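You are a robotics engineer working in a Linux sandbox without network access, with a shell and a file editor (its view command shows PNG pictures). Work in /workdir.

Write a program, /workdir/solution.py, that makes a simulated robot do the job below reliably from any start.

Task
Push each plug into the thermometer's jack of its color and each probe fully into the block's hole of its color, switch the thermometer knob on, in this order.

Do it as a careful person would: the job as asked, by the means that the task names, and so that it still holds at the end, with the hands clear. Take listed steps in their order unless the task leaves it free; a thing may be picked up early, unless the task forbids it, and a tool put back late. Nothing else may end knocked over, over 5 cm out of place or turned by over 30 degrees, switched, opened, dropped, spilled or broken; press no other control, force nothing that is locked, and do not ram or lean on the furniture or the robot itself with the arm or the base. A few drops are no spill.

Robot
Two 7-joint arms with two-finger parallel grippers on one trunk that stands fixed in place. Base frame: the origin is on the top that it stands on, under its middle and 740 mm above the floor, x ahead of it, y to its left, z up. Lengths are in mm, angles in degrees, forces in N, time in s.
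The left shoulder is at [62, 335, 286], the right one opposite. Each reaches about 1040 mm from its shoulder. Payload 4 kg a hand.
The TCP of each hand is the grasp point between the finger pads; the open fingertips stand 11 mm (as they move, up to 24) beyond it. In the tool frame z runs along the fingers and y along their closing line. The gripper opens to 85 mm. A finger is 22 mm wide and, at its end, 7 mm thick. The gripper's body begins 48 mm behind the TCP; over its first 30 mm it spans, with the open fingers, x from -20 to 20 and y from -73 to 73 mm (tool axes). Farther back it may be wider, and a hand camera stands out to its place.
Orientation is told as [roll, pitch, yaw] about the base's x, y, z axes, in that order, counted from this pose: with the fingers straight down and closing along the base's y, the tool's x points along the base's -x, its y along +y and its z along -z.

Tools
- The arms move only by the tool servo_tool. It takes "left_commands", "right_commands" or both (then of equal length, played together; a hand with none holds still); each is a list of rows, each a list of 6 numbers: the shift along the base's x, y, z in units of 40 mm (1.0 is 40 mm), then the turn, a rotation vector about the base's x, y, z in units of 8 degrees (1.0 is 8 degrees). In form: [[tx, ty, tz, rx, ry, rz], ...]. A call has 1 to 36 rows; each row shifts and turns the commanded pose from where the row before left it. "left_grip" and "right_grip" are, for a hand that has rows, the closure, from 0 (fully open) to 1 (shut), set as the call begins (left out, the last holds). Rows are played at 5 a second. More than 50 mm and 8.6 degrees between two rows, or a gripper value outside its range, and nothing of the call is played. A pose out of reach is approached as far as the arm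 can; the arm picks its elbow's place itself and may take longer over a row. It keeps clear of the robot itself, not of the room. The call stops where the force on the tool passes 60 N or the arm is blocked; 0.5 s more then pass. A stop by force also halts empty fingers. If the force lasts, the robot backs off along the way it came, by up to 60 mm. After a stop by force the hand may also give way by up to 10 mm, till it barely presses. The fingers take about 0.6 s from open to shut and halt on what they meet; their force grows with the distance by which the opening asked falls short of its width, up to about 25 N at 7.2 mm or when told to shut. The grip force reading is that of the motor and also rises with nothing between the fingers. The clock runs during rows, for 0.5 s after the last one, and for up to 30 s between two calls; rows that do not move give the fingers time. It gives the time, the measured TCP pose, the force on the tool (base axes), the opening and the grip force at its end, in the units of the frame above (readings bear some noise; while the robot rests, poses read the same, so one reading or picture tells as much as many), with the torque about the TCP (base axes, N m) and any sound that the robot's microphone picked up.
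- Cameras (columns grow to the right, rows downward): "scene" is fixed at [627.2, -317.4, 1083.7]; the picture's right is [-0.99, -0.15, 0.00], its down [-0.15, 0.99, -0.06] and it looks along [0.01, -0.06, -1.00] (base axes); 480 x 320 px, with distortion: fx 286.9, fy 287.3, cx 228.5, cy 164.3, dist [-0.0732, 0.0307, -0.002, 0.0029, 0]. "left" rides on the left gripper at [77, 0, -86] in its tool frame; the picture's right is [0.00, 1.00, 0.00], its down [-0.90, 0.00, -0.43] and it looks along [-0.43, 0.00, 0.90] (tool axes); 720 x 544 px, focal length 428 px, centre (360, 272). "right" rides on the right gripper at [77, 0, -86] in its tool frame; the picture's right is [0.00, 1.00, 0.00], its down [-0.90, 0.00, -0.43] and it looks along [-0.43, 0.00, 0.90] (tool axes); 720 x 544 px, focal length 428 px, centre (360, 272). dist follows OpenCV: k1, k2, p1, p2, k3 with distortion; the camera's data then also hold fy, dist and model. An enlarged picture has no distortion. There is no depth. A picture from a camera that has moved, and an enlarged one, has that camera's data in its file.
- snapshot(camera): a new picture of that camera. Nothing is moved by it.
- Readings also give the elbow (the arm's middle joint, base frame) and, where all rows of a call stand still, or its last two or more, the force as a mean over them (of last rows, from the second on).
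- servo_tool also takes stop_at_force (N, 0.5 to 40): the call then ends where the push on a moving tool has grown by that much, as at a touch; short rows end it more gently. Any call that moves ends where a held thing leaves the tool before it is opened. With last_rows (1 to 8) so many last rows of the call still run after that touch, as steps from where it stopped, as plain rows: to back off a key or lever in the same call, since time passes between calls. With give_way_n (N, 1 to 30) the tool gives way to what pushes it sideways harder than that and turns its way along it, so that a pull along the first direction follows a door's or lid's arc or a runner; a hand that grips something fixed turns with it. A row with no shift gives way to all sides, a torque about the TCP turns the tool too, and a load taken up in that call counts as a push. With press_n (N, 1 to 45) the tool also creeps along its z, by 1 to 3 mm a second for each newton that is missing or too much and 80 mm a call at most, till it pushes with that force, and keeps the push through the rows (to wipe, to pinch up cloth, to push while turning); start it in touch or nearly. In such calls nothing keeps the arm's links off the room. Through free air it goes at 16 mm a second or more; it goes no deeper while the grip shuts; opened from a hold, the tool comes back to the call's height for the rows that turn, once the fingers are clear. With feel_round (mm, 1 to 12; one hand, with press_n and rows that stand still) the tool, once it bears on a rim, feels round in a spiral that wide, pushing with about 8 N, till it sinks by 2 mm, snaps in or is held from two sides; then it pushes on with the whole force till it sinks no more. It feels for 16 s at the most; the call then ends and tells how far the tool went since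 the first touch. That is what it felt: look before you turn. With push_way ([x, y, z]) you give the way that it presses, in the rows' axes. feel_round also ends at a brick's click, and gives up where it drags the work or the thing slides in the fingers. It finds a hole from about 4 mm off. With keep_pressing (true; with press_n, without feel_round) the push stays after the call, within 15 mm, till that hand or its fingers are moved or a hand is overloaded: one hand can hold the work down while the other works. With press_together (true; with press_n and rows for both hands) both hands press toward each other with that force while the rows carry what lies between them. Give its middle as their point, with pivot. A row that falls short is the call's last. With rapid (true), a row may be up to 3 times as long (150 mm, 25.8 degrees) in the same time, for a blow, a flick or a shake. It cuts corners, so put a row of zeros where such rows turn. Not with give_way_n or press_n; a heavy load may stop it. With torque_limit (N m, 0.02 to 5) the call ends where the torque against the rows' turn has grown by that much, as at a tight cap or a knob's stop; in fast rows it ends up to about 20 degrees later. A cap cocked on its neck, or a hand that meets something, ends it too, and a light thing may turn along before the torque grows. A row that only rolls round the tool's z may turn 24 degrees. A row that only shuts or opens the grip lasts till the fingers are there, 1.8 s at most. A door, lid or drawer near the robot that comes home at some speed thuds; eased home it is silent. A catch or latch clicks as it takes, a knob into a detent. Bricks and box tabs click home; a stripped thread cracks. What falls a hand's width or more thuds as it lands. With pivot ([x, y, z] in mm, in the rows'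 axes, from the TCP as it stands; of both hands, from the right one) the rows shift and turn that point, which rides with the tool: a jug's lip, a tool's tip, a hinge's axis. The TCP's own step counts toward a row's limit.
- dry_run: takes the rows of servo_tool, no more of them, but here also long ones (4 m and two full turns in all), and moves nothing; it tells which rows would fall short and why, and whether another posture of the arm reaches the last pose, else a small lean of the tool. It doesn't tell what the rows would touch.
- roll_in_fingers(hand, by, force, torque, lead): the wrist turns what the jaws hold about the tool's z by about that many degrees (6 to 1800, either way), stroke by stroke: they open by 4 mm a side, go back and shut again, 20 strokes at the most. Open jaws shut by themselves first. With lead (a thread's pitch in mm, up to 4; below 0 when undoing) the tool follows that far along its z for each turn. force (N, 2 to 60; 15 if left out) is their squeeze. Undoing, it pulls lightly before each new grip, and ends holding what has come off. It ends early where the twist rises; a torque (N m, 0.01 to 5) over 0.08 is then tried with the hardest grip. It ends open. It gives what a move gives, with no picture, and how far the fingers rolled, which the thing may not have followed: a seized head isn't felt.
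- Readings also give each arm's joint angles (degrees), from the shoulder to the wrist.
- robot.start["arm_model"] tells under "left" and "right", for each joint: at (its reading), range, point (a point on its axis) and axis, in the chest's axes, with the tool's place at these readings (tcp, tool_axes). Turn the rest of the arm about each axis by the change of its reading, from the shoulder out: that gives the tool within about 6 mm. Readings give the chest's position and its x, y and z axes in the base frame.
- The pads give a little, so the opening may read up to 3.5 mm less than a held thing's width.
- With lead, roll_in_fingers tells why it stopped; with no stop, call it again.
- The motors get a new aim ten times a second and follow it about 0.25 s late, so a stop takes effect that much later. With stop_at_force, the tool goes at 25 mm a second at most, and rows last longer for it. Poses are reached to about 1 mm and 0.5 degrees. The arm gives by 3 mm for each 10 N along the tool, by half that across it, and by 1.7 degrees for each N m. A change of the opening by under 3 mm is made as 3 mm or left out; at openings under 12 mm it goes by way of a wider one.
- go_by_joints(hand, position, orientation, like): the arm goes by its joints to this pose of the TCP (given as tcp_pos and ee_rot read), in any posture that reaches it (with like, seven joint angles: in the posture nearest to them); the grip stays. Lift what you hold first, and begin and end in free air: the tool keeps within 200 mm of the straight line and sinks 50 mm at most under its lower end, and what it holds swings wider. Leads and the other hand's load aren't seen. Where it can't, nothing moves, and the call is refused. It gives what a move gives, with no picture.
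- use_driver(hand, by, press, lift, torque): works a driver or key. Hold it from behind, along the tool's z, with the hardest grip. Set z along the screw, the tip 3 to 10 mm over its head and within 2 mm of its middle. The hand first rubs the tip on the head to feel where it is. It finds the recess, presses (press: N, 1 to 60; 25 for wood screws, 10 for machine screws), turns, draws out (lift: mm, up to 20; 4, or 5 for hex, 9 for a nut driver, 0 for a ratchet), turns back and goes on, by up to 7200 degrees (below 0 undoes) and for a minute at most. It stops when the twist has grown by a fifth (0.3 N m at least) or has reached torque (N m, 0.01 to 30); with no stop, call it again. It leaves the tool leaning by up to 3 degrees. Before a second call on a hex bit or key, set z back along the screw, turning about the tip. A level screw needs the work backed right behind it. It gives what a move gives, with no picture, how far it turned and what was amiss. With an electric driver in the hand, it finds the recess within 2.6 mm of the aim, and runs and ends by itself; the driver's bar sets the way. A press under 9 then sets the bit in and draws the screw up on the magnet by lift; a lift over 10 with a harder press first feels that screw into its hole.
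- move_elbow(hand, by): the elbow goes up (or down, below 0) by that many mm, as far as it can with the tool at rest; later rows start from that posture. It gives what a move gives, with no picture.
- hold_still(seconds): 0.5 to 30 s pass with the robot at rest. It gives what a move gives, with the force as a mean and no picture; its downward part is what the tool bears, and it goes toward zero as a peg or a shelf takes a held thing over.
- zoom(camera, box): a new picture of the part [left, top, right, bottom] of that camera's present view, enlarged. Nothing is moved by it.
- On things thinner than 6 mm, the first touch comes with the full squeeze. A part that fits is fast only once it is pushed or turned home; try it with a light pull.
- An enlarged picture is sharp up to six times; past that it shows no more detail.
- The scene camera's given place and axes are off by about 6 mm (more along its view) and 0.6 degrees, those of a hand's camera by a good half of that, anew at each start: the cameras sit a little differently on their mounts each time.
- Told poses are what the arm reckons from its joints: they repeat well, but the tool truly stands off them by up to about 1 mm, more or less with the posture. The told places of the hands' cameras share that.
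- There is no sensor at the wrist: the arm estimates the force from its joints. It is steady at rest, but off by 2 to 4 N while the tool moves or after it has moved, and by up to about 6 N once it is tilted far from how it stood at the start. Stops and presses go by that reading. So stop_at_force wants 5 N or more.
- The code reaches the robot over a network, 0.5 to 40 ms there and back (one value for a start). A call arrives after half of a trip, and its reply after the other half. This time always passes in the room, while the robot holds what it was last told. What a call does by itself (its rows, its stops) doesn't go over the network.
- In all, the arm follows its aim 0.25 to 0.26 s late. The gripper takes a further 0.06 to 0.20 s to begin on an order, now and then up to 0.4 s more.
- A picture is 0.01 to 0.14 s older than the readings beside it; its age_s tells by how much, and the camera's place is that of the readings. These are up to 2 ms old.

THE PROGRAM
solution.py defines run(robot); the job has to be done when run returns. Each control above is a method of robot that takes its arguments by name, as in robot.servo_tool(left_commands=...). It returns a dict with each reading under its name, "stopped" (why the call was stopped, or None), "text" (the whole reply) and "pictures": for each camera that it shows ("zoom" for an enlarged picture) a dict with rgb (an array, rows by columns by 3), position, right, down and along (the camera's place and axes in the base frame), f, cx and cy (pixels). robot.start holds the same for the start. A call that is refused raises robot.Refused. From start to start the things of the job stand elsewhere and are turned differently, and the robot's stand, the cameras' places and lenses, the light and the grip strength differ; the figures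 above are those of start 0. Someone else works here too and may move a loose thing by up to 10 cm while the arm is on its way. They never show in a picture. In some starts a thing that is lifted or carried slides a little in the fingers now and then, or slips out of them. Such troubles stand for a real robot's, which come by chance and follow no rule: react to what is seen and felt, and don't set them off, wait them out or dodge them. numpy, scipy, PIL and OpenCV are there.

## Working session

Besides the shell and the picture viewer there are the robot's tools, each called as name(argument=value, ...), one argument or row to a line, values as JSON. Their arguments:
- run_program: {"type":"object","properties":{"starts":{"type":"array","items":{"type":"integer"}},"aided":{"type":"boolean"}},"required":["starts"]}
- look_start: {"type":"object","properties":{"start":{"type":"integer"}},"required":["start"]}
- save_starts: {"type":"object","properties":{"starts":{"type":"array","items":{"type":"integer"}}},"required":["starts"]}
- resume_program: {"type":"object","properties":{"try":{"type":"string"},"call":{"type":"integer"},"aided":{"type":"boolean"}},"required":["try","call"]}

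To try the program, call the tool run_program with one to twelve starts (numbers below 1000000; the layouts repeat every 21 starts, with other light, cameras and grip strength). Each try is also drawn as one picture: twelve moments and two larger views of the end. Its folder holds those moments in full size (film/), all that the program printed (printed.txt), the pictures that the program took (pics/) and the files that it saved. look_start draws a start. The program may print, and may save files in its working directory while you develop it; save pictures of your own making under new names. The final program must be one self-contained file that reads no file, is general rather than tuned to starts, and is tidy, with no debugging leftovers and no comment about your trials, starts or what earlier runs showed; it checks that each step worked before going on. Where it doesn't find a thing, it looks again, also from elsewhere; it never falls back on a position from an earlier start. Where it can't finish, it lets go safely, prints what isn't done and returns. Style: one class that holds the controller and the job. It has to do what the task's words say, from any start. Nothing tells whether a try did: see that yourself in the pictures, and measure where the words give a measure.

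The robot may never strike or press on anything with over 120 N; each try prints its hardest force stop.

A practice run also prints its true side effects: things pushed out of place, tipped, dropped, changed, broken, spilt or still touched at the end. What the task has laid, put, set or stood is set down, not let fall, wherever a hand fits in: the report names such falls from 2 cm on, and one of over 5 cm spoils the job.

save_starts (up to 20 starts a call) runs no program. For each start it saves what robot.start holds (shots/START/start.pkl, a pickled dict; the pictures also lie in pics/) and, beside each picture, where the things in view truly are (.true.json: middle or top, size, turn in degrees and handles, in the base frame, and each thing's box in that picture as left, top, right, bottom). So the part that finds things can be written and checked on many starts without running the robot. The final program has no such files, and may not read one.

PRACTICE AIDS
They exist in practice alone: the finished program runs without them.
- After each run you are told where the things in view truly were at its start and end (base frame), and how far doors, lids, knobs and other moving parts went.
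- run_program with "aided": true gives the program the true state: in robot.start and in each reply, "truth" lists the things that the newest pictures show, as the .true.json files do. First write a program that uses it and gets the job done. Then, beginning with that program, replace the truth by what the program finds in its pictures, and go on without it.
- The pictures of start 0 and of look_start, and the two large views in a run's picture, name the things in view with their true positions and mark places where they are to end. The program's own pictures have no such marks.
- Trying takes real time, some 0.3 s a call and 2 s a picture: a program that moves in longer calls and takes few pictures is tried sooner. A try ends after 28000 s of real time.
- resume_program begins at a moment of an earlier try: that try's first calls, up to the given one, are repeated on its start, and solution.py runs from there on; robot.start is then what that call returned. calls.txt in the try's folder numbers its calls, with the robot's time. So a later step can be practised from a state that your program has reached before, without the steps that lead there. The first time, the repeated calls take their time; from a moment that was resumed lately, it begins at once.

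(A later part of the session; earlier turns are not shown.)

```bash
cd /workdir && sed -n 1,420p src/e_job.py
```

```text
    # ------------------------------------------------------------------ gripping

    def grip(self, part, lean, twist, slide, roll=0):
        """A grip from above, with the pads' lowest corner just clear of what the part lies on.

        The hand leans toward the cord, is twisted about the vertical and rolled about the part.
        It grips at `slide` from the middle of the body, which may be out on the pin or the cord.
        """
        size = self.PARTS[part.kind]
        side = self.unit(UP - part.axis * part.axis[2])
        along = self.turn(side, twist) @ part.axis
        axes = self.leaning(along, self.turn(along, roll) @ side, lean)
        width, play = (2.4, 19) if slide > size.half else (4.0, 11) if slide < -size.half else (2 * size.radius, 11)
        square = 180 * round(twist / 180)
        skew = np.radians(abs(twist - square))
        opening = width / np.cos(skew) + 20 * np.tan(skew) + (7 if roll else play)
        cos, sin = np.cos(np.radians(lean)), np.sin(np.radians(lean))
        x = np.clip(lean / 6, -6, 6) if abs(lean) < 50 else np.sign(lean) * 7.5
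        depth = size.radius - 0.7 - (opening / 2 + 6) * np.tan(np.radians(abs(roll)))
        spot, point = part.centre + slide * part.axis, np.array([x, 0, 24 + (11 * abs(sin) - x * sin - depth) / cos])
        return Record(lean=lean, twist=twist, square=square, slide=slide, roll=roll, point=point, width=width,
                      opening=opening, spot=spot, pose=(spot - axes @ point, axes))

    def in_tool(self, part, pose):
        return Record(colour=part.colour, kind=part.kind, centre=(part.centre - pose[0]) @ pose[1],
                      axis=part.axis @ pose[1])

    def in_room(self, part, pose):
        return Record(colour=part.colour, kind=part.kind, centre=pose[0] + pose[1] @ part.centre,
                      axis=pose[1] @ part.axis)

    def grip_risk(self, part, grip, views, spare=3):
        """What the fingers would meet besides the part: other parts, and cords in the views."""
        fingers, body = self.hand_balls(grip.opening)
        above = grip.pose[0] + 55 * UP, grip.pose[1]
        if self.posture(grip.pose, 2 * spare) is None or self.posture(above, 2 * spare) is None:
            return None
        grip.room = min(self.clearance(grip.pose, body) - 1,
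                        self.clearance((grip.pose[0] + spare * UP, grip.pose[1]), fingers, False) + 2)
        if grip.room < spare:
            return None
        closing = grip.pose[1][:, 1]
        ground = (grip.spot - 3 * UP + np.linspace(-1, 1, 25)[:, None, None] * closing * (grip.opening / 2 + 8)
                  + np.linspace(-9, 9, 9)[None, :, None] * np.cross(closing, UP))
        risk = self.strain(grip.pose) + sum(max(0, 100 - 8 * np.linalg.norm(grip.spot - miss))
                                            for miss in self.missed[part.colour, part.kind])
        risk += sum(10 * max(0, 4 - self.rod_distance(ground.reshape(-1, 3), other).min())
                    for name, other in self.loose.items() if name != (part.colour, part.kind))
        for view in views:
            beside = self.outside(view.origin, self.unit(ground - view.origin).reshape(-1, 3), part) > 2
            risk += 250 / len(views) * sum(np.mean(self.sample(view, mask, ground).ravel() * (beside | (name != part.colour)))
                                           for name, mask in view.masks.items())
            caught = self.area(view, self.COLOURS.keys() - {part.colour}, grip.spot,
                               closing * (grip.opening / 2 + 2), 12 * np.cross(closing, UP))
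            risk += 4 / len(views) * np.clip(caught - 18, 0, 60)
        return risk

    def swings_free(self, part, grip):
        """Whether a part keeps off the racks as the closing fingers of a twisted grip turn it."""
        size = self.PARTS[part.kind]
        line = part.centre + np.outer(np.linspace(-size.half - size.pin, size.half + 14, 12), part.axis)
        balls = np.c_[line - grip.spot, np.full(12, 5.0)]
        gaps = [self.clearance((grip.spot, self.turn(UP, share * (grip.twist - grip.square))), balls, False)
                for share in (0, 0.5, 1)]
        return min(gaps) > min(gaps[0], 0) - 4

    def choose_grip(self, part, view, final, limit=np.inf):
        """The best grip for seating a part (`final`) or for merely moving it; None if none costs
        less than the limit."""
        if final:
            slides = (6, 3) if part.kind == "plug" else (7, 0, 12, -7)
            options = [(abs(lean - 33) * 0.8 + abs(twist) * 0.7 + abs(slide - slides[0]) * 0.6, lean, twist, slide)
                       for lean, twist, slide in product((33, 28, 38, 23), (0, -10, 10, -20, 20), slides)]
        else:
            slides = (0, 6, -6) if part.kind == "plug" else (0, -9, 9, -35, -48, -62)
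            options = [(abs(lean) * 0.15 + abs(twist) * 0.6 + abs(slide) * 0.4 + abs(roll) * 2 + flip / 20,
                        lean, twist + flip, slide, roll)
                       for lean, twist, slide, flip, roll in product(
                           (0, -20, 20, -35, 35, -45, -55, 50), (0, -15, 15, -28, 28, -40, 40, -50, 50),
                           slides, (0, 180), (0, -12, 12))
                       if not roll or abs(twist) < 20 and slide > -10]
            on_cord = [slide for slide in self.PARTS[part.kind].half + np.array([24, 32, 40])
                       if self.area(view, [part.colour], part.centre + slide * part.axis - 4 * UP,
                                    7 * self.unit(np.cross(part.axis, UP)), 8 * part.axis) > 25]
            options += [(35 + abs(lean) * 0.15 + slide / 2, lean, flip, slide)
                        for lean, flip, slide in product((0, -20, 20, -35, 35), (0, 180), on_cord)]
        best = None
        for cost, *option in sorted(options):
            if cost >= limit:
                break
            grip = self.grip(part, *option)
            risk = self.grip_risk(part, grip, [view])
            if risk is not None and cost + risk < limit and self.swings_free(part, grip):
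                best, grip.cost, limit = grip, cost + risk, cost + risk
        return best

    def examine(self, name, guess, view):
        """Fits a part that is raised or partly hidden, with two more looks. None if it is not there."""
        views = [view] + [self.look_at(guess.centre, 250, 22, swing) for swing in (-50, 50)]
        guesses = [Record(colour=guess.colour, kind=kind, centre=guess.centre, axis=sign * guess.axis)
                   for kind, sign in product(self.PARTS, (1, -1)) if (guess.colour, kind) not in self.seated]
        found = min((self.fit_anyhow(views, guess) for guess in guesses), key=lambda fit: fit.misfit)
        return found if found.kind == name[1] and found.missing < 0.3 else None

    def inspect(self, name):
        """A loose part and a close view of it, or None twice. It is sought if it has gone."""
        for _ in range(2):
            if name not in self.loose:
                self.sweep([name])
            if name in self.loose:
                view = self.look_at(self.loose[name].centre, 250, 8)
                self.update_racks(view)
                if name in self.note_parts(view, self.COLOURS):
                    return self.loose[name], view
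                del self.loose[name]
        self.sweep([name], 3)
        doubtful = [(guess, view) for view in self.overview for guess in self.find_parts(view, name[0], 1.5)]
        for guess, view in sorted(doubtful, key=lambda pair: (pair[0].kind != name[1], pair[0].misfit))[:3]:
            part = self.examine(name, guess, view)
            if part:
                self.loose[name] = part
                return part, self.look_at(part.centre, 250, 8)
        return None, None

    def hover(self, part, view, grip):
        """Goes over a part and checks its place from there. Returns the part as it then appears."""
        self.open_to(max(grip.opening, 45))
        self.travel((grip.pose[0] + 55 * UP, grip.pose[1]), self.safe_height())
        found = self.fit_anyhow([view, self.look()], part)
        if found.missing > 0.45:
            raise self.Setback("it no longer lies where it was seen")
        return found

    def pick(self, part, grip):
        """Grips a part from just above it and lifts it."""
        self.open_to(grip.opening)
        self.settle((grip.pose[0] + 16 * UP, grip.pose[1]), grip.point)
        if self.lower(19, 8):
            self.shift(0.7 * UP)
        self.play([], rest=4, right_grip=1.0)
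        if not grip.width - 2 < self.opening < grip.width + 1.2:
            self.missed[part.colour, part.kind].append(grip.spot)
            self.open_to(grip.opening)
            self.shift(-55 * self.axes[:, 2])
            raise self.Setback("the fingers did not close on it alone")
        straight = self.grip(part, grip.lean, grip.square, grip.slide, grip.roll)
        self.held = self.in_tool(part, (straight.pose[0] + self.tcp - grip.pose[0], straight.pose[1]))
        self.held.centre[1], self.held_width = 0.0, grip.width
        self.sources[part.colour, part.kind], self.upward = part, self.axes[2]
        self.loose.pop((part.colour, part.kind), None)
        self.shift(45 * UP, 12)
        self.check_hold()

    def snagged(self, grip):
        """Whether another lead's cord lies on the body of the part that has just been lifted.

        A gleam on the body can pass for another colour, but a cord also shows round it.
        """
        size, view, part = self.PARTS[self.held.kind], self.look(), self.in_room(self.held, (self.tcp, self.axes))
        on, near, around = (self.area(view, self.COLOURS.keys() - {part.colour}, part.centre,
                                      (size.radius + wider) * self.axes[:, 1], (size.half + longer) * part.axis)
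                            for wider, longer in ((-0.5, -3), (1, 15), (38, 45)))
        return grip.slide < size.half and on > 40 and around > near + 50

    def make_room(self, part, view):
        """Slides a rack a little away from a part that lies too close to it to be gripped.
        False if that would not help."""
        fingers, body = self.hand_balls(0)
        for kind, rack in self.racks.items():
            frame, middle = self.turn(UP, rack.yaw), self.on_rack(rack, 0, (rack.back - rack.front) / 2)
            local, half = ((part.centre - middle) @ frame)[:2], np.array([self.RACK_HALF, (rack.back + rack.front) / 2])
            side = np.argmax(np.abs(local) - half)
            way, beside = -np.sign(local[side]) * frame[:, side], frame[:, 1 - side]
            self.racks[kind] = Record(**{**vars(rack), "centre": rack.centre + self.NUDGE * way})
            helps = (self.nudges[kind] < 2 and 0 < abs(local[side]) - half[side] < 30
                     and self.choose_grip(part, view, False, 100))
            self.racks[kind] = rack
            places = np.arange(12 - half[1 - side], half[1 - side] - 11, 10) if helps else []
            for place, lean, yaw in product(sorted(places, key=lambda place: abs(place - local[1 - side])),
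                                            (90, 75, 60), (0, 180, 90, -90)):
                axes = self.leaning(UP, self.heading(self.bearing(-way) + yaw), lean)
                wall = middle * (1, 1, 0) - half[side] * way + place * beside
                tcp = wall - (16 if yaw % 180 == 0 else 12) * way + 22 * UP - 24 * axes[:, 2]
                if (all(self.posture((tcp + offset, axes), 6) is not None for offset in (0, 70 * UP))
                        and self.rod_distance(tcp + fingers[:, :3] @ axes.T, part).min() > 7
                        and self.clearance((tcp + 5 * way, axes), body) > 0):
                    self.nudges[kind] += 1
                    self.open_to(0)
                    self.travel((tcp + 70 * UP, axes), self.safe_height())
                    self.lower(70, 10)
                    self.shift((self.NUDGE + 5) * way, 3, stop_at_force=20)
                    self.shift(-10 * way)
                    self.shift(70 * UP)
                    self.open_wide()
                    return True
        return False

    def take(self, name, for_seating):
        """Finds a part and picks it up. Returns whether the grip serves for seating it,
        or None where it cannot be seen or gripped."""
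        part, view = self.inspect(name)
        if part is None:
            return None
        for chance in range(3):
            final = for_seating and self.choose_grip(part, view, True)
            grip = self.choose_grip(part, view, False, final.cost - 50 if final else np.inf) or final
            if not grip and not chance:
                part = self.examine(name, part, view) or part
                continue
            if (not grip or grip.cost > 150) and self.make_room(part, view):
                return self.take(name, for_seating)
            if not grip:
                return None
            seen, part, final = part, self.hover(part, view, grip), grip is final
            grip = self.grip(part, grip.lean, grip.twist, grip.slide, grip.roll)
            if np.linalg.norm(part.centre - seen.centre) < 6 and self.grip_risk(part, grip, [], 0) is not None:
                self.pick(part, grip)
                if self.regrips[name] > 2 or not self.snagged(grip):
                    return final
                self.regrips[name] += 1
                self.missed[name] += [part.centre + slide * part.axis for slide in (-9, 0, 9, grip.slide)]
                self.let_go(part)
                return self.take(name, for_seating)
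        raise self.Setback("it lies otherwise than it seemed")

    def laying(self, part):
        """The grip in which the hand lays what it holds as `part`, leaning as it did to take it."""
        side = self.unit(np.cross(self.held.axis, self.upward))
        axes = (np.stack([part.axis, np.cross(part.axis, UP), UP], 1)
                @ np.stack([self.held.axis, side, np.cross(side, self.held.axis)]))
        return Record(pose=(part.centre - axes @ self.held.centre, axes), opening=self.held_width + 14,
                      spot=part.centre + (20 * UP - self.held.centre) @ self.held.axis * part.axis)

    def lying(self, point, axis):
        """The held part as it would lie on the table at a point."""
        return Record(colour=self.held.colour, kind=self.held.kind, axis=axis,
                      centre=point * (1, 1, 0) + self.PARTS[self.held.kind].radius * UP)

    def spots_in_front(self, source):
        """Places before the thermometer for an end of a loose lead, each with its cost. Far ones
        would drag its other end along."""
        cord = source.centre + 60 * source.axis
        other = next((part for (colour, _), part in self.loose.items() if colour == source.colour), source)
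        trail = self.bearing(cord - self.table_point(0, 60))
        for along, inward, yaw in product(range(-200, 181, 20), range(50, 111, 10), range(-15, 196, 15)):
            part = self.lying(self.table_point(along, inward), self.heading(self.table.yaw + yaw))
            yield (0.5 * abs(self.wrap(self.table.yaw + yaw - trail)) + 0.12 * np.linalg.norm(part.centre - cord)
                   + max(0, 50 - np.linalg.norm(part.centre - source.centre))
                   + 0.5 * max(0, np.linalg.norm(part.centre - other.centre) - 350)), part

    def spots_beside(self, source):
        """Places at and near the one that a part was taken from, each with its cost."""
        for along, inward in product(range(-60, 61, 10), range(-60, 41, 20)):
            point = source.centre + along * self.table.along + inward * self.table.inward
            yield np.hypot(along, inward) / 2, self.lying(point, self.unit(source.axis * (1, 1, 0)))

    def spots_around(self, others):
        """Places for a plugged lead's probe from which its cord runs straight to its plug, clear of
        the other leads and rather toward the thermometer's nearer end; each with its cost."""
        meter = self.racks["plug"]
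        jack = self.socket(meter, self.held.colour)
        side = 1 if meter.order.index(self.held.colour) > 2 else -1
        for direction, distance, skew in product(range(-195, 16, 5), range(250, 129, -20), (0, -25, 25, -50, 50)):
            way = self.heading(meter.yaw + direction)
            part = self.lying(jack * (1, 1, 0) + distance * way, self.turn(UP, skew) @ -way)
            if self.span[0] < (part.centre - self.table.front) @ self.table.along < self.span[1]:
                cord = part.centre - np.outer(np.arange(0, distance - 50, 8), way)
                yield (0.2 * abs(220 - distance) + 0.5 * abs(skew) + 60 * max(0, 0.3 - side * way @ self.table.along)
                       + 150 * max(0, 0.35 + way @ self.table.inward)
                       + 10 * sum(max(0, 18 - self.rod_distance(cord, other, 130).min()) for other in others)), part

    def raise_cord(self, axes):
        """Holds a probe high over its plug, so that its cord comes off whatever it lies on."""
        jack = self.socket(self.racks["plug"], self.held.colour) + 40 * UP
        toward = self.unit((self.shoulder - jack) * (1, 1, 0))
        for slant, turned in product(np.radians((12, 25, 40)), (axes, self.axes)):
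            end = jack + self.SLACK_REACH * (np.cos(slant) * UP + np.sin(slant) * toward)
            pose = end - turned @ (self.held.centre + 30 * self.held.axis), turned
            if self.posture(pose, 10) is not None and self.route(pose, self.CARRY_HEIGHT["probe"]):
                return self.travel(pose, self.CARRY_HEIGHT["probe"])

    def lay_down(self, choices=None):
        """Lays the held part on a free spot of the table, where it can be gripped for seating."""
        colour, kind = self.held.colour, self.held.kind
        size, height, source = self.PARTS[kind], self.CARRY_HEIGHT[kind], self.sources[colour, kind]
        plugged, others, spots = (colour, "plug") in self.seated, list(self.loose.values()), [(400, 0, source)]
        self.missed[colour, kind].clear()
        if plugged and len(self.seated) < len(self.COLOURS):
            # Where its plug was taken from, the next plug will be laid.
            others.append(self.sources[colour, "plug"])
        for cost, part in choices or (self.spots_around(others) if plugged else self.spots_in_front(source)):
            line = part.centre + np.outer(np.linspace(-size.half - size.pin, size.half + 35, 12), part.axis)
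            inward = (line - self.table.front) @ self.table.inward
            edge = min(inward.min() + size.pin / 3, inward[int(size.pin / 14):].min())
            if edge > 25 and not any(self.within(rack, line, 22).any() for rack in self.racks.values()):
                crowd = sum(max(0, 35 - self.rod_distance(line, other).min()) for other in others)
                spots.append((cost + 2 * crowd + 1.5 * max(0, 55 - edge), len(spots), part))
        best = None
        for cost, _, part in sorted(spots):
            if best and cost >= best[0]:
                break
            laying = self.laying(part)
            risks = [self.grip_risk(part, laying, self.overview)]
            if risks[0] is None:
                continue
            for angle in (-20, 0, 20):
                turned = Record(**{**vars(part), "axis": self.turn(UP, angle) @ part.axis})
                grip = self.grip(turned, 28, 0, 6)
                risk = self.grip_risk(turned, grip, self.overview)
                risks.append(500 if risk is None else risk + 6 * max(0, 12 - grip.room))
            cost, above = cost + np.mean(risks), (laying.pose[0] + 30 * UP, laying.pose[1])
            if (best is None or cost < best[0]) and self.route(above, height):
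                best = cost, part, above
        if best is None:
            raise self.Setback("there is no free spot to lay it down")
        _, part, above = best
        if plugged:
            self.raise_cord(above[1])
        self.travel(above, height)
        self.let_go(part)

    def let_go(self, part):
        """Lowers the held part on to the table, to lie as `part`, and draws the hand away."""
        height = self.in_room(self.held, (self.tcp, self.axes)).centre[2] - part.centre[2]
        self.lower(height + 6, height - 8)
        self.loose[part.colour, part.kind], self.held = part, None
        self.open_to(self.held_width + 14)
        self.shift(-30 * self.axes[:, 2] + 45 * UP)

    def haul_in(self, colour):
        """Pulls a plugged lead's probe, which hangs over the table's edge, back on to the table."""
        jack = self.socket(self.racks["plug"], colour) + 40 * UP
        middle = (jack - self.racks["plug"].centre) @ self.table.along
        views = [self.look_at(self.table_point(middle, 20), 330, 20, swing) for swing in (-50, 50)]
        edge = np.array([[self.table_point(middle + along, 12) + height * UP for along in range(-220, 221)]
                         for height in range(2, 22)])
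        shown = np.min([self.sample(view, view.masks[colour] * view.open, edge) for view in views], 0)
        if shown.max() < 0.6:
            raise self.Setback("there is no way to grip it")
        spot = edge.reshape(-1, 3)[shown.argmax()] * (1, 1, 0) + self.PARTS["probe"].radius * UP
        part = Record(colour=colour, kind="probe", centre=spot - 60 * self.table.inward, axis=self.table.inward)
        grip = self.grip(part, 0, 0, 60)
        self.open_to(45)
        self.travel((grip.pose[0] + 55 * UP, grip.pose[1]), self.safe_height())
        self.pick(part, grip)
        self.held.centre = grip.point
        # The hand swings up round the plug till the whole probe is over the edge, and comes down sideways.
        span, hinge = 0.92 * (spot - jack), self.unit(np.cross(spot - jack, UP))
        length, side = np.linalg.norm(span), np.copysign(1, middle) * self.table.along - 0.15 * self.table.inward
        self.carry(jack + self.turn(hinge, 2 * np.degrees(np.arcsin(min((self.LEAD - length) / (2 * length), 0.88)))) @ span)
        for slope in np.radians((40, 5)):
            self.carry(jack + length * (np.cos(slope) * side + np.sin(slope) * UP))
        self.held = None
        self.open_to(45)
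        self.shift(60 * UP)

    def tow(self, name):
        """Brings an end of a lead that is hidden or out of reach forward, by its cord or its other end."""
        if name[1] == "probe":
            self.haul_in(name[0])
            self.loose.pop(name, None)
        else:
            self.lift_clear(name[0])

    # ------------------------------------------------------------------ seating

    def tip(self, part):
        size = self.PARTS[part.kind]
        return part.centre - (size.half + size.pin) * part.axis

    def tip_height(self, hole):
        return (self.tcp + self.axes @ self.tip(self.held))[2] - hole[2]

    def upright(self, point, back, held=None):
        """The pose that stands the held part upright, tip at a point, with the hand toward `back`."""
        held = held or self.held
        side = self.unit(np.cross((0, 1, 0), held.axis))
        axes = np.stack([UP, back, np.cross(UP, back)], 1) @ np.stack([held.axis, side, np.cross(held.axis, side)])
        return point - axes @ self.tip(held), axes

    def approach_side(self, hole, slant, held=None):
        """The level direction, as near to `slant` from the front as may be, from which the hand
        comes to a socket."""
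        held, options = held or self.held, []
        size = self.PARTS[held.kind]
        balls = np.vstack(self.hand_balls(2 * size.radius + 12))
        for swing in range(-40, 61, 5):
            back = self.heading(self.racks[held.kind].yaw - 90 + swing)
            poses = [self.upright(hole + offset, back, held) for offset in (-size.pin * UP, 30 * UP, 60 * UP + 60 * back)]
            gap = self.clearance((poses[0][0] + 2 * UP, poses[0][1]), balls)
            if gap > -3 and all(self.posture(pose, 10) is not None for pose in poses):
                options.append((abs(swing - slant) + 12 * max(0, 3 - gap), swing, back))
        if not options:
            raise self.Setback("the hand cannot come to its socket")
        return min(options)[2]

    def touch_top(self, hole, back, sides):
        """Feels for the rack's top beside a hole, and corrects the held part's place by it.

        What a picture leaves open is the distance, so the part is shifted along the line of sight.
        """
        heights = []
        for side in sides:
            self.move(self.upright(hole + 11 * UP + 6.5 * side * np.cross(UP, back), back), about=self.tip(self.held))
            if not self.lower(26, 5, self.FEELING_STEP[self.held.kind]):
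                self.shift(26 * UP)
                raise self.Setback("its tip does not meet the socket")
            heights.append(self.tip_height(hole) + 0.15 * self.load())
            self.shift(5 * UP)
            self.check_hold()
        sight = self.unit(self.tip(self.held) - self.CAMERA)
        self.held.centre = self.held.centre - sight * min(heights) / (self.axes @ sight)[2]

    def brush(self, hole, back, radius):
        """Pushes cords away from a hole with the held part's tip, in a spiral just over the top."""
        tcp, axes = self.upright(hole + 0.8 * UP, back)
        self.settle((tcp, axes), self.tip(self.held))
        turns = np.linspace(0, 3, 46)
        spiral = np.minimum(turns / 2, 1)[:, None] * radius * self.heading(self.bearing(back) + 360 * turns)
        self.play([(tcp + offset, axes) for offset in spiral])
```

```bash
cd /workdir && sed -n 420,960p src/e_job.py | head -c 29500
```

```text
        self.play([(tcp + offset, axes) for offset in spiral])
        self.shift(15 * UP)

    def approach(self, slant):
        """Brings the held part upright before its socket, and measures the rack from there."""
        colour, kind = self.held.colour, self.held.kind
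        for farther in (0, 50):
            hole = self.socket(self.racks[kind], colour)
            back = self.approach_side(hole, slant)
            poses = [self.upright(hole + (55 + farther / 2) * UP + distance * back, back)
                     for distance in range((90 if kind == "plug" else 145) + farther, 40, -15)]
            self.travel(next((pose for pose in poses if self.posture(pose, 10) is not None), poses[-1]),
                        self.CARRY_HEIGHT[kind])
            view = self.look()
            if kind in self.update_racks(view):
                break
        return view

    def aim(self, brushing):
        """Brings the held part's tip over its socket. Returns the socket, the hand's side and a view.

        A cord falls away from the hand. A probe's would fall across its own hole, unless the hand
        comes at a slant that turns its arch outward. Other cords are brushed off if `brushing`,
        a radius, says so or one shows there.
        """
        name = colour, kind = self.held.colour, self.held.kind
        slant = -35 if kind == "plug" and colour in self.from_right else 0
        first = self.approach(slant)
        if kind == "probe":
            slant = -40 * self.arch_side(first)
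            first = self.approach(slant)
        hole, brushed, self.slants[name] = self.socket(self.racks[kind], colour), 0, slant
        for chance in range(5, -1, -1):
            back = self.approach_side(hole, slant)
            offset = 7 * np.cross(UP, back) + 5 * back if kind == "probe" else -4 * back
            self.travel(self.upright(hole + 24 * UP + offset, back), self.tcp[2])
            second = self.look()
            seen = self.find_hole(second, colour, hole, 7 if kind == "plug" else 3)
            hole = hole if seen is None else seen
            before, part = self.tip(self.held), self.fit_held(first, second, hole)
            if self.opening < 0.925 * self.held_width and not self.regrips[name]:
                self.regrips[name] += 1
                raise self.Setback("it has slid to the very tips of the fingers")
            if part.misfit > 250:
                raise self.Setback("it does not sit well in the fingers")
            self.held = self.in_tool(part, second.tool)
            if chance and np.linalg.norm(np.cross(self.tip(self.held) - before, self.held.axis)) > 5:
                continue
            if not brushing and brushed < 2 and self.cords_near(second, colour, hole, 0, 8.5):
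                brushing = 12 if kind == "plug" else 14 + 8 * brushed
            self.touch_top(hole, back, (1, -1) if brushing else (-1,))
            if not (brushing and chance):
                break
            self.brush(hole, back, brushing)
            brushing, brushed = 0, brushed + 1
        return hole, back, second

    def sight_point(self, hole, back, view):
        """Checks a held probe's point against its hole, close up, and corrects its tilt in the pads."""
        self.settle(self.upright(hole + 3.5 * UP - 5.8 * np.cross(UP, back), back), self.tip(self.held))
        view = self.look_closely(view, self.tip(self.held))
        part = self.in_room(self.held, view.tool)
        step, seen = self.find_point(view, part), self.find_hole(view, part.colour, hole, 2.4)
        if step is not None:
            part.axis = self.unit(part.centre - self.tip(part) - step - (0 if seen is None else hole - seen))
            self.held = self.in_tool(part, view.tool)

    def enter(self, hole, back, view):
        """Lowers the held part's tip into the hole. True if it went in."""
        kind = self.held.kind
        inside = -3.5 if kind == "plug" else -6.5
        for _ in range(3):
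            if kind == "probe":
                self.sight_point(hole, back, view)
            self.settle(self.upright(hole + 4 * UP, back), self.tip(self.held))
            height = self.tip_height(hole)
            if not self.lower(height + 9, height - 3, self.FEELING_STEP[kind]) or self.tip_height(hole) < inside:
                return True
            if kind == "plug":
                rim = self.tcp[2]
                self.press(9, rest=3, feel_round=4)
                self.check_hold()
                return self.tip_height(hole) < inside and rim - self.tcp[2] > 2.5
            self.shift((3.5 - self.tip_height(hole)) * UP)
        return False

    def press_home(self, hole, force=16):
        """Presses the held part down, yielding to side forces, and rocks it while it sticks."""
        pin, share = self.PARTS[self.held.kind].pin, 1.0 if self.held.kind == "plug" else 0.5
        if self.tip_height(hole) > 12 - pin:
            self.shift(-(self.tip_height(hole) + pin - 6) * UP, 4, stop_at_force=12)
        ahead = self.unit(self.axes[:, 2] * (1, 1, 0))
        tilts = [share * (pitch * np.cross(UP, ahead) + roll * ahead) for pitch, roll in self.ROCKING]
        rocked = np.zeros(3)
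        for _ in range(16):
            spin = Rotation.from_rotvec(tilts[0] - rocked, degrees=True).as_matrix()
            give = np.clip((self.force - self.unloaded) * (0.4, 0.4, 0), -1.5, 1.5)
            pose, rocked, height = (hole + spin @ (self.tcp - hole) + give, spin @ self.axes), tilts[0], self.tcp[2]
            self.press(force, self.between((self.tcp, self.axes), pose, np.zeros(3), 2, 1.5), 5)
            self.check_hold()
            if self.load() < 0.7 * force or self.snapped and height - self.tcp[2] > 2:
                continue
            if self.snapped or len(tilts) == 1 or self.tip_height(hole) < -pin - 4:
                break
            tilts.pop(0)
        self.ease_off()

    def let_stand(self):
        """Lets go of the part in its socket, and draws the hand back."""
        self.held = None
        self.open_to(27)
        self.shift(10 * UP)
        self.shift(-45 * self.axes[:, 2])

    def draw_out(self):
        """Lifts the held part off its socket. False if it is still in it and needs a fresh grip.

        A socket holds harder than its rack weighs, but a part slides in it while it is twisted
        to and fro. It also creeps in the pads, by up to a third of the way.
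        """
        colour, kind = self.held.colour, self.held.kind
        hole, axes = self.socket(self.racks[kind], colour), self.axes
        tip, way = self.tcp + axes @ self.tip(self.held), -1.35 * (self.PARTS[kind].loose + self.tip_height(hole))
        toward_front = np.copysign(1, self.wrap(self.racks[kind].yaw + 90 - self.bearing(axes[:, 2])))
        twists = [self.turn(UP, toward_front * angle) @ axes for angle in (5, 10, 15, 20, 15, 10, 5, 0) * 4]
        for rise in np.arange(0, min(way, 26), 2.4):
            self.play([(tip + height * UP - turned @ self.tip(self.held), turned)
                       for height, turned in zip(np.linspace(rise, rise + 2.4, 32), twists)])
            self.check_hold()
        while way < 26 and self.tip_height(hole) < 25:
            low = self.tcp[2]
            self.shift((8 if self.tip_height(hole) < 0 else 28 - self.tip_height(hole)) * UP, 4)
            self.check_hold()
            if self.tip_height(hole) < 0 and self.load() < -4.5 or self.tcp[2] < low + 1:
                self.press(4, rest=15)
                return False
        if way < 26:
            self.seated.discard((colour, kind))
        return way < 26

    def seat(self):
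        """Stands the held part over its socket, presses it in and lets go of it."""
        name = colour, kind = self.held.colour, self.held.kind
        for chance in range(self.pulls[name], self.pulls[name] + 4):
            hole, back, view = self.aim(((0, 0, 12, 12) if kind == "plug" else (0, 16, 22, 28))[min(chance, 3)])
            self.snapped = False
            if self.enter(hole, back, view):
                self.check_hold()
                self.seated.add(name)
                self.press_home(hole)
                out = 0 if self.snapped else self.standing_out(self.look(), colour, kind)
                if out is not None and out < min(self.PARTS[kind].pin - 4, 40):
                    return self.let_stand()
            if not self.draw_out():
                self.seated.add(name)
                return self.let_stand()
        raise self.Setback("it does not go into its socket")

    def face(self, name):
        """Sets the hand before a seated part, ready to push on its end.

        Returns the hand's axes, its side, and how far the part is seen to stand out.
        """
        colour, kind = name
        size = self.PARTS[kind]
        for again in (False, True):
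            end = self.socket(self.racks[kind], colour) + size.felt * UP
            for lean, swing in product((10, 14, 18, 26), (10, 0, 20, -10, 30)):
                back = self.heading(self.racks[kind].yaw - 90 + swing)
                axes = self.leaning(UP, back, lean)
                if self.posture((end + 5 * UP - axes @ self.CORNER, axes), 10) is not None:
                    break
            self.open_to(2 * size.radius + 13)
            self.travel((end + 40 * back + 22 * UP - axes @ self.CORNER, axes), self.tcp[2])
            view = self.look()
            measured, out = kind in self.update_racks(view), self.standing_out(view, colour, kind)
            if again or measured and out is not None:
                return axes, back, max(out or 0, 2)
            self.look_down_on(name)

    def push_on_end(self, name, force):
        """Presses on a part's rear end with the fingertips on either side of its cord, which unlike
        a grip leaves it free to line up with its socket. Returns how far it then stands out, or
        None if the fingertips missed it.
        """
        size, (axes, back, seen) = self.PARTS[name[1]], self.face(name)
        end = self.socket(self.racks[name[1]], name[0]) + size.felt * UP
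        tcp, out = end + (seen + 6) * UP - 5 * back - axes @ self.CORNER, -np.inf
        self.move((tcp + 35 * back, axes), right_grip=1 - (1.3 * size.radius + 1.4) / 85)
        self.settle((tcp, axes), self.CORNER)
        if self.lower((self.tcp + self.axes @ self.CORNER - end)[2] + 10, 2):
            self.press(force, rest=12)
            out = (self.tcp + self.axes @ self.CORNER - end)[2] + 0.06 * (self.load() - 5)
            self.ease_off()
        missed = out < -2.5 or self.opening > 2 * size.radius - 0.7
        self.let_stand()
        return None if missed else out

    def comes_home(self, name):
        """Pushes a seated part, harder the second time, and feels for its end. True once it is fully in."""
        self.home.discard(name)
        for force in (None if self.snapped else 20, 30):
            if force:
                self.push_on_end(name, force)
            for _ in range(2):
                out = self.push_on_end(name, 9)
                if out is not None:
                    break
            if out is not None and out < 1.1:
                self.home.add(name)
                return True
        return False

    def grip_standing(self, name):
        """Grips a seated part from the other side than it was seated, so that its cord will fall
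        differently the next time."""
        colour, kind = name
        size, part = self.PARTS[kind], Record(colour=colour, kind=kind, centre=np.zeros(3), axis=self.heading(0.0))
        grip = self.grip(part, 33, 0, 3)
        held = self.in_tool(part, grip.pose)
        for slant in (-self.slants[name], 0, 25, -25):
            out = self.face(name)[2]
            hole = self.socket(self.racks[kind], colour)
            tcp, axes = self.upright(hole + (out - size.pin) * UP, self.approach_side(hole, slant, held), held)
            self.travel((tcp + 10 * UP - 45 * axes[:, 2], axes), self.tcp[2])
            self.settle((tcp, axes), held.centre)
            self.unloaded, self.held_width, self.upward = self.force, grip.width, grip.pose[1][2]
            self.play([], rest=4, right_grip=1.0)
            if abs(self.opening - grip.width) < 1.6:
                self.held = held
                return
            empty = self.opening < 0.3
            self.let_stand()
            if empty:
                self.seated.remove(name)
                raise self.Setback("it is not in its socket")
        raise self.Setback("it cannot be gripped in its socket")

    def take_out(self, name):
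        """Draws a seated part out of its socket."""
        for _ in range(6):
            self.grip_standing(name)
            if self.draw_out():
                return
            self.let_stand()
        raise self.Setback("it does not come out of its socket")

    # ------------------------------------------------------------------ cords in the way

    def entangled(self, colour):
        """Whether a lead that lies as it was found may be linked with another loose one."""
        others = [other for other in self.COLOURS if other != colour and (other, "plug") not in self.seated]
        if not others or any(colour in name for name in self.sources):
            return False
        plug = self.inspect((colour, "plug"))[0]
        if plug is None:
            return True
        middle = plug.centre + 110 * plug.axis
        return self.crosses(self.look_at(middle, 330, 8), colour, others, middle)

    def carry(self, point):
        """Takes the held part to a point or near it, with the hand tilted outward as its reach needs."""
        outward = self.unit((point - self.shoulder) * (1, 1, 0))
        hinge, tilt = self.unit(np.cross(self.axes[:, 2], outward)), self.angle_between(self.axes[:, 2], outward)
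        for draw, share in product((0, 40, 80, 120), np.linspace(0, 1, 6)):
            axes = self.turn(hinge, share * tilt) @ self.axes
            pose = point - draw * outward - axes @ self.held.centre, axes
            if self.posture(pose, 10) is not None and self.route(pose, 0):
                return self.travel(pose)

    def lift_clear(self, colour):
        """Lifts a lead till it hangs free of the others, and lays it back on top of them.

        It is lifted by its probe, since the light plug slips through a loop that would hitch
        round the probe. The plug touches down near the table's edge and tips over inward.
        """
        self.sweep([(colour, "probe")], 2)
        if self.take((colour, "probe"), False) is None:
            return
        probe = self.sources[colour, "probe"]
        self.loose.pop((colour, "plug"), None)
        lanes = {}
        for aside in range(-70, 71, 10):
            along = (probe.centre - self.racks["plug"].centre) @ self.table.along + aside
            lane = np.array([self.table_point(along, inward) for inward in range(60, 190, 10)])
            lanes[along] = (abs(aside - 45) / 10 + 99 * any(self.within(rack, lane, 30).any() for rack in self.racks.values())
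                            + sum(max(0, 35 - self.rod_distance(lane, other).min()) for other in [probe, *self.loose.values()]))
        along = min(lanes, key=lanes.get)
        self.carry(probe.centre + 80 * probe.axis + (self.HANGING + 150) * UP)
        for inward, height in ((50, self.HANGING + 50), (200, self.HANGING - 80), (300, 150)):
            self.carry(self.table_point(along, inward) + height * UP)
        self.loose[colour, "plug"] = Record(colour=colour, kind="plug", axis=self.table.inward,
                                            centre=self.table_point(along, 130) + self.PARTS["plug"].radius * UP)
        self.lay_down(self.spots_beside(probe))

    def reach_down(self, pose):
        """Brings the hand straight down to a pose and grips there. False if it meets something."""
        self.open_to(30)
        self.travel((pose[0] + 60 * UP, pose[1]), self.safe_height())
        self.settle((pose[0] + 22 * UP, pose[1]), self.PADS)
        if self.lower(22, 22):
            return False
        self.play([], rest=4, right_grip=1.0)
        return True

    def turn_part(self, name, turn):
        """Turns a seated part about its axis, which swings its cord round, and presses so that it
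        does not ride up. The hand stands as upright as its reach allows."""
        rack = self.racks[name[1]]
        spot = self.socket(rack, name[0]) + (self.PARTS[name[1]].height - 10) * UP
        for lean, middle in product((90, 80, 70, 60), (0, -25, -50)):
            turned = [self.leaning(UP, self.heading(rack.yaw - 90 + middle + angle), lean)
                      for angle in np.linspace(-turn / 2, turn / 2, 16)]
            poses = [(spot - axes @ self.PADS, axes) for axes in turned]
            if all(self.posture((tcp + height * UP, axes), 4) is not None for tcp, axes in poses for height in (0, 60)):
                if self.reach_down(poses[0]):
                    self.press(10, poses, 3)
                    self.ease_off()
                    self.open_to(30)
                return self.shift(-70 * self.axes[:, 2])

    def look_down_on(self, name):
        """A view of a socket from above, in which its rack could be measured."""
        colour, kind = name
        self.open_wide()
        for distance, tilt, swing in ((240, 0, 0), (300, 10, -40), (300, 10, 40), (420, 10, 0)):
            view = self.look_at(self.socket(self.racks[kind], colour), distance, tilt, swing)
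            if kind in self.update_racks(view):
                return view
        raise self.Setback("its socket is not to be seen")

    def clear_socket(self, name):
        """Turns aside the seated parts whose cords arch over a socket."""
        colour, kind = name
        order, turns = self.racks[kind].order, Counter()
        for _ in range(3 if any(kind in part for part in self.seated) else 0):
            view, hole = self.look_down_on(name), self.socket(self.racks[kind], colour)
            # Glare can discolour a disc, but a cord also shows beside it.
            across = self.cords_near(view, colour, hole, 0, 12) & self.cords_near(view, colour, hole, 15.5, 21)
            other = next((other for other in sorted(across) if (other, kind) in self.seated and turns[other] < 2), None)
            if other is None:
                return
            turns[other] += 1
            self.turn_part((other, kind), -80 if kind == "plug" or order.index(other) < order.index(colour) else 80)

    # ------------------------------------------------------------------ the leads

    def fetch(self, name):
        """Takes a part in the grip for seating, after laying it in a better place where needed."""
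        self.open_wide()
        self.sweep([name])
        if self.entangled(name[0]):
            self.lift_clear(name[0])
            self.sweep([name], 2)
        for _ in range(4):
            final = self.take(name, True)
            if final:
                return
            if final is None:
                self.tow(name)
            else:
                self.lay_down()
        raise self.Setback("it does not come to lie well")

    def install(self, name):
        """Seats one part. If it stays proud it is standing on a cord, and is seated afresh."""
        if name not in self.seated:
            with suppress(self.Setback):
                self.clear_socket(name)
            self.fetch(name)
            self.seat()
        else:
            self.look_down_on(name)
        while not self.comes_home(name):
            if self.pulls[name] == 5:
                raise self.Setback("it does not go fully in")
            self.pulls[name] += 1
            self.take_out(name)
            if self.pulls[name] % 2 == 0:
                self.lay_down()
                self.fetch(name)
            self.seat()

    def park(self, name):
        """Lays a plugged lead's probe in front, which takes its cord out from between the racks."""
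        self.open_wide()
        self.sweep([name], 2)
        if self.take(name, False) is not None:
            self.lay_down()

    def recover(self):
        """After a setback, lays down what the hand still holds."""
        if self.held and (self.held.colour, self.held.kind) in self.seated:
            self.ease_off()
            self.let_stand()
        elif self.holding():
            try:
                self.lay_down()
            except self.troubles:
                self.lower(self.tcp[2], 5)
                self.open_to(45)
                self.shift(-30 * self.axes[:, 2] + 45 * UP)
        self.held = None

    def attempt(self, step, *subject):
        """Runs a step, a second time after a setback. True if it worked."""
        for _ in range(2):
            try:
                step(*subject)
                return True
            except self.troubles as trouble:
                print(f"Setback in {step.__name__.replace('_', ' ')}", *np.ravel(subject), "-", trouble)
                self.recover()
        return False

    def install_all(self, kind, colours):
        """Brings the parts of a kind home in turn. One that fails waits till the others are done."""
        names = [(colour, kind) for colour in colours]
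        for name in names * 3:
            if name not in self.home:
                self.attempt(self.install, name)
        if not self.home.issuperset(names):
            raise self.Setback(f"not every {kind} could be seated")

    def check_row(self, kind):
        """Looks along a rack, and pushes once more on each part that does not seem to be home from
        any side. A cord may then lie under the fingertips."""
        doubtful = list(self.COLOURS)
        for swing in (0, -25, 25):
            with suppress(*self.troubles):
                if doubtful:
                    self.open_wide()
                    view = self.look_at(self.racks[kind].centre + 20 * UP, 230, 40, swing)
                    self.update_racks(view)
                    outs = {colour: self.standing_out(view, colour, kind) for colour in doubtful}
                    doubtful = [colour for colour, out in outs.items() if out is None or out > 3]
        for name in product(doubtful, [kind]):
            self.home.discard(name)
            with suppress(*self.troubles):
                self.look_down_on(name)
                out = self.push_on_end(name, 22)
                if out is not None and out < 4:
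                    self.home.add(name)
        self.install_all(kind, self.COLOURS)

    def lead_order(self):
        """The colours, side by side and from the thermometer outward, so that no cord is drawn
        over a plug that still lies on the table."""
        meter = self.racks["plug"]
        self.sweep([(colour, "plug") for colour in meter.order])
        known = [(thing.centre - self.table.front) @ self.table.along for thing in [*self.loose.values(), meter]]
        self.span = min(*known, known[-1] - 200) - 30, max(*known, known[-1] + 200) + 30
        along = {colour: (part.centre - meter.centre) @ self.table.along
                 for kind in ("probe", "plug") for (colour, other), part in self.loose.items() if other == kind}
        self.from_right = {colour for colour in meter.order if along.get(colour, np.inf) > 0}
        return sorted(meter.order, key=lambda colour: (colour in self.from_right, abs(along.get(colour, np.inf))))

    # ------------------------------------------------------------------ the knob

    def find_knob(self):
        """The knob's top, and how far it is turned from ON, by the white mark on its bar."""
        meter = self.racks["plug"]
        view = self.look_at(self.on_rack(meter, *self.KNOB_PLACE), 230, 10)
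        self.update_racks(view)
        meter = self.racks["plug"]
        top = self.on_rack(meter, *self.KNOB_PLACE) + (self.KNOB_TOP - meter.top) * UP
        centres = self.plane_grid(top, 3, 0.5).reshape(-1, 1, 3)
        best = (0.0,)
        for angle in range(-30, 121):
            along, across = self.heading(meter.yaw + angle), self.heading(meter.yaw + angle + 90)
            line = centres + np.outer(np.arange(3, 12.5), along)
            mark, left, right = (self.sample(view, view.shade, line + side * across) for side in (0, 3, -3))
            contrast = np.minimum(mark - np.maximum(left, right), 1.5).mean(1)
            best = max(best, (contrast.max(), angle, *centres[contrast.argmax(), 0]))
        if best[0] < 0.3:
            raise self.Setback("the knob's mark is not to be seen")
        return top, best[1]

    def switch_on(self):
        """Turns the knob by its bar till its mark points at ON."""
        for _ in range(4):
            self.open_wide()
            top, angle = self.find_knob()
            if abs(angle) < 10:
                return
            for flip in (0, 180):
                poses = [(top + 17 * UP, self.leaning(self.heading(self.racks["plug"].yaw + flip + now), UP, 0))
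                         for now in (angle, -4)]
                if all(self.posture(pose, 10) is not None for pose in poses):
                    break
            if self.reach_down(poses[0]):
                self.play(self.between((self.tcp, self.axes), poses[1], np.zeros(3), 20, 4), torque_limit=0.5)
                self.open_to(30)
            self.shift(70 * UP)
        raise self.Setback("the knob does not turn to ON")

    # ------------------------------------------------------------------ the job

    def work(self):
        """Does the job's three steps, each only once the one before it is done."""
        if not self.attempt(self.survey):
            raise self.Setback("the work could not be surveyed")
        order = self.lead_order()
        # Cords come off in the reverse order of their laying, or they end up linked. Those from the
        # left lie lowest between the racks, and have to come out before any other spans that gap;
        # so those from the right are parked in front, the inner ones before the outermost is drawn
        # across them.
        parked = []
        for group in (order[:-1], order[-1:]):
            self.install_all("plug", group)
            for colour in reversed(group):
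                if colour in self.from_right:
                    self.attempt(self.park, (colour, "probe"))
                    parked.append(colour)
        self.check_row("plug")
        self.install_all("probe", [colour for colour in order[::-1] if colour not in parked] + parked[::-1])
        self.check_row("probe")
        # The cords have pulled on the plugs since, so those are checked once more.
        self.check_row("plug")
        self.switched_on = self.attempt(self.switch_on)

    def run(self):
        """Puts the left arm out of the way, works, withdraws and tells what is not done."""
        with suppress(self.robot.Refused):
            self.robot.go_by_joints(hand="left", position=[150, 20, 420], orientation=[0, 0, -30],
                                    like=[70, 0, 0, 100, 0, 80, 120])
        try:
            self.work()
        except self.troubles as trouble:
            print(f"Giving up: {trouble}.")
            self.recover()
        if self.racks:
            self.go_home()
        undone = [f"the {colour} {kind} is not fully in" for kind, colour in product(self.PARTS, self.COLOURS)
                  if (colour, kind) not in self.home]
        undone += [] if self.switched_on else ["the knob is not on"]
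        print(f"Not done: {'; '.join(undone)}." if undone else "All plugs and probes are in, and the knob is on.")


def run(robot):
    ThermometerJob(robot).run()
```

```bash
cd /workdir && sed -n 420,960p src/e_job.py | tail -c +29400; cat src/a_head.py src/a2_init.py
```

```text
"""Plugs five leads into a thermometer, stands their probes in a block and switches it on.

The right arm does the work and finds everything with its hand camera. A plug or probe (a
"part") is gripped from above with the hand leaning toward its cord, so that it can be stood
upright with the hand clear of the work. A part that lies out of reach for that grip is first
fetched and laid down in front of the thermometer. Lengths are in mm and angles in degrees.
"""
from collections import Counter, defaultdict
from contextlib import suppress
from itertools import product
from types import SimpleNamespace as Record

import cv2
import numpy as np
from scipy.optimize import least_squares
from scipy.spatial.transform import Rotation

UP = np.array([0.0, 0.0, 1.0])


class ThermometerJob:
    # Each colour's hue, its tolerance and its vividness, in log-chroma.
    COLOURS = {"red": (8, 26, 0.62), "yellow": (265, 32, 0.42), "green": (200, 36, 0.50),
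               "blue": (132, 28, 0.40), "purple": (70, 32, 0.50)}
    # Blurred against wood, these colours pass through grey and lose so many pixels at an edge.
    THINNING = {"blue": 0.7}
    # The parts: radius and half length of the body, length of the pin or needle, the depth down to
    # which that is loose in its socket, and the height of the rear end over the rack when the
    # part is home, as seen and as felt.
    PARTS = {"plug": Record(radius=6.0, half=14.0, pin=14.0, loose=3.0, height=28.5, felt=27.3),
             "probe": Record(radius=7.0, half=20.0, pin=70.0, loose=22.0, height=39.2, felt=39.2)}
    # Length of the cone in which a needle ends.
    POINT = 5.0
    # Thermometer and block: height, and reach in front of and behind the row of sockets.
    RACKS = {"plug": Record(top=34.0, front=84.0, back=20.0),
             "probe": Record(top=80.0, front=30.0, back=30.0)}
    RACK_HALF, SOCKET_STEP, DISC_RADIUS = 115.0, 42.0, 14.0
    KNOB_PLACE, KNOB_TOP = (78.0, -52.0), 53.0
    TABLE_DEPTH = 425.0
    # How far a rack is slid aside to make room for the fingers.
    NUDGE = 16.0
    # How far apart a lead's ends may be with its cord slack, and how high the parts are carried.
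    SLACK_REACH, CARRY_HEIGHT = 255.0, {"plug": 110.0, "probe": 190.0}
    # How far a lead hangs down from its held probe, and its length from plug to needle point.
    HANGING, LEAD = 415.0, 475.0
    # How far a row lowers a tip that feels its way; a probe tilts in the pads if it lands hard.
    FEELING_STEP = {"plug": 3.0, "probe": 1.2}
    # The hand camera, the middle of the pads and the fingertips' lower corner, in the tool frame.
    CAMERA, PADS, CORNER = np.array([[77.0, 0.0, -86.0], [0.0, 0.0, 14.0], [-11.0, 0.0, 24.0]])
    # The tool's axes where its orientation reads zero.
    DOWNWARD = np.diag([-1.0, 1.0, -1.0])
    # A part that sticks in its socket is rocked through these tilts: away from the hand, and sideways.
    ROCKING = ((1.5, 0), (4, 0), (7, 0), (2, 2.5), (2, -2.5), (-2, 0), (-5, 0), (1.5, 0))

    class Setback(Exception):
        """A step did not work out and has to be tried afresh."""

    def __init__(self, robot):
        self.robot = robot
        model = robot.start["arm_model"]["right"]
        joints = np.array(model["point"] + [model["tcp"]]) + robot.start["chest position"]
        self.shoulder = np.array([*joints[0, :2], joints[1, 2]])
        self.upper, self.fore, self.hand = np.linalg.norm(np.diff(joints[1::2], axis=0), axis=1)
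        self.links = list(zip(joints, np.array(model["axis"]), model["at"]))
        self.mount, self.offsets = np.zeros(6), np.zeros(7)
        self.table, self.span, self.overview = None, None, []
        self.held, self.held_width, self.upward = None, 0.0, None
        self.unloaded, self.snapped = np.zeros(3), False
        self.racks, self.loose, self.sources, self.missed = {}, {}, {}, defaultdict(list)
        # A part counts as seated once it stands in its socket, and as home once felt to be fully in.
        self.seated, self.home, self.from_right = set(), set(), set()
        self.slants, self.switched_on = {}, False
        self.pulls, self.regrips, self.nudges = Counter(), Counter(), Counter()
        self.troubles = self.Setback, robot.Refused, ValueError
        self.read(robot.start)
```

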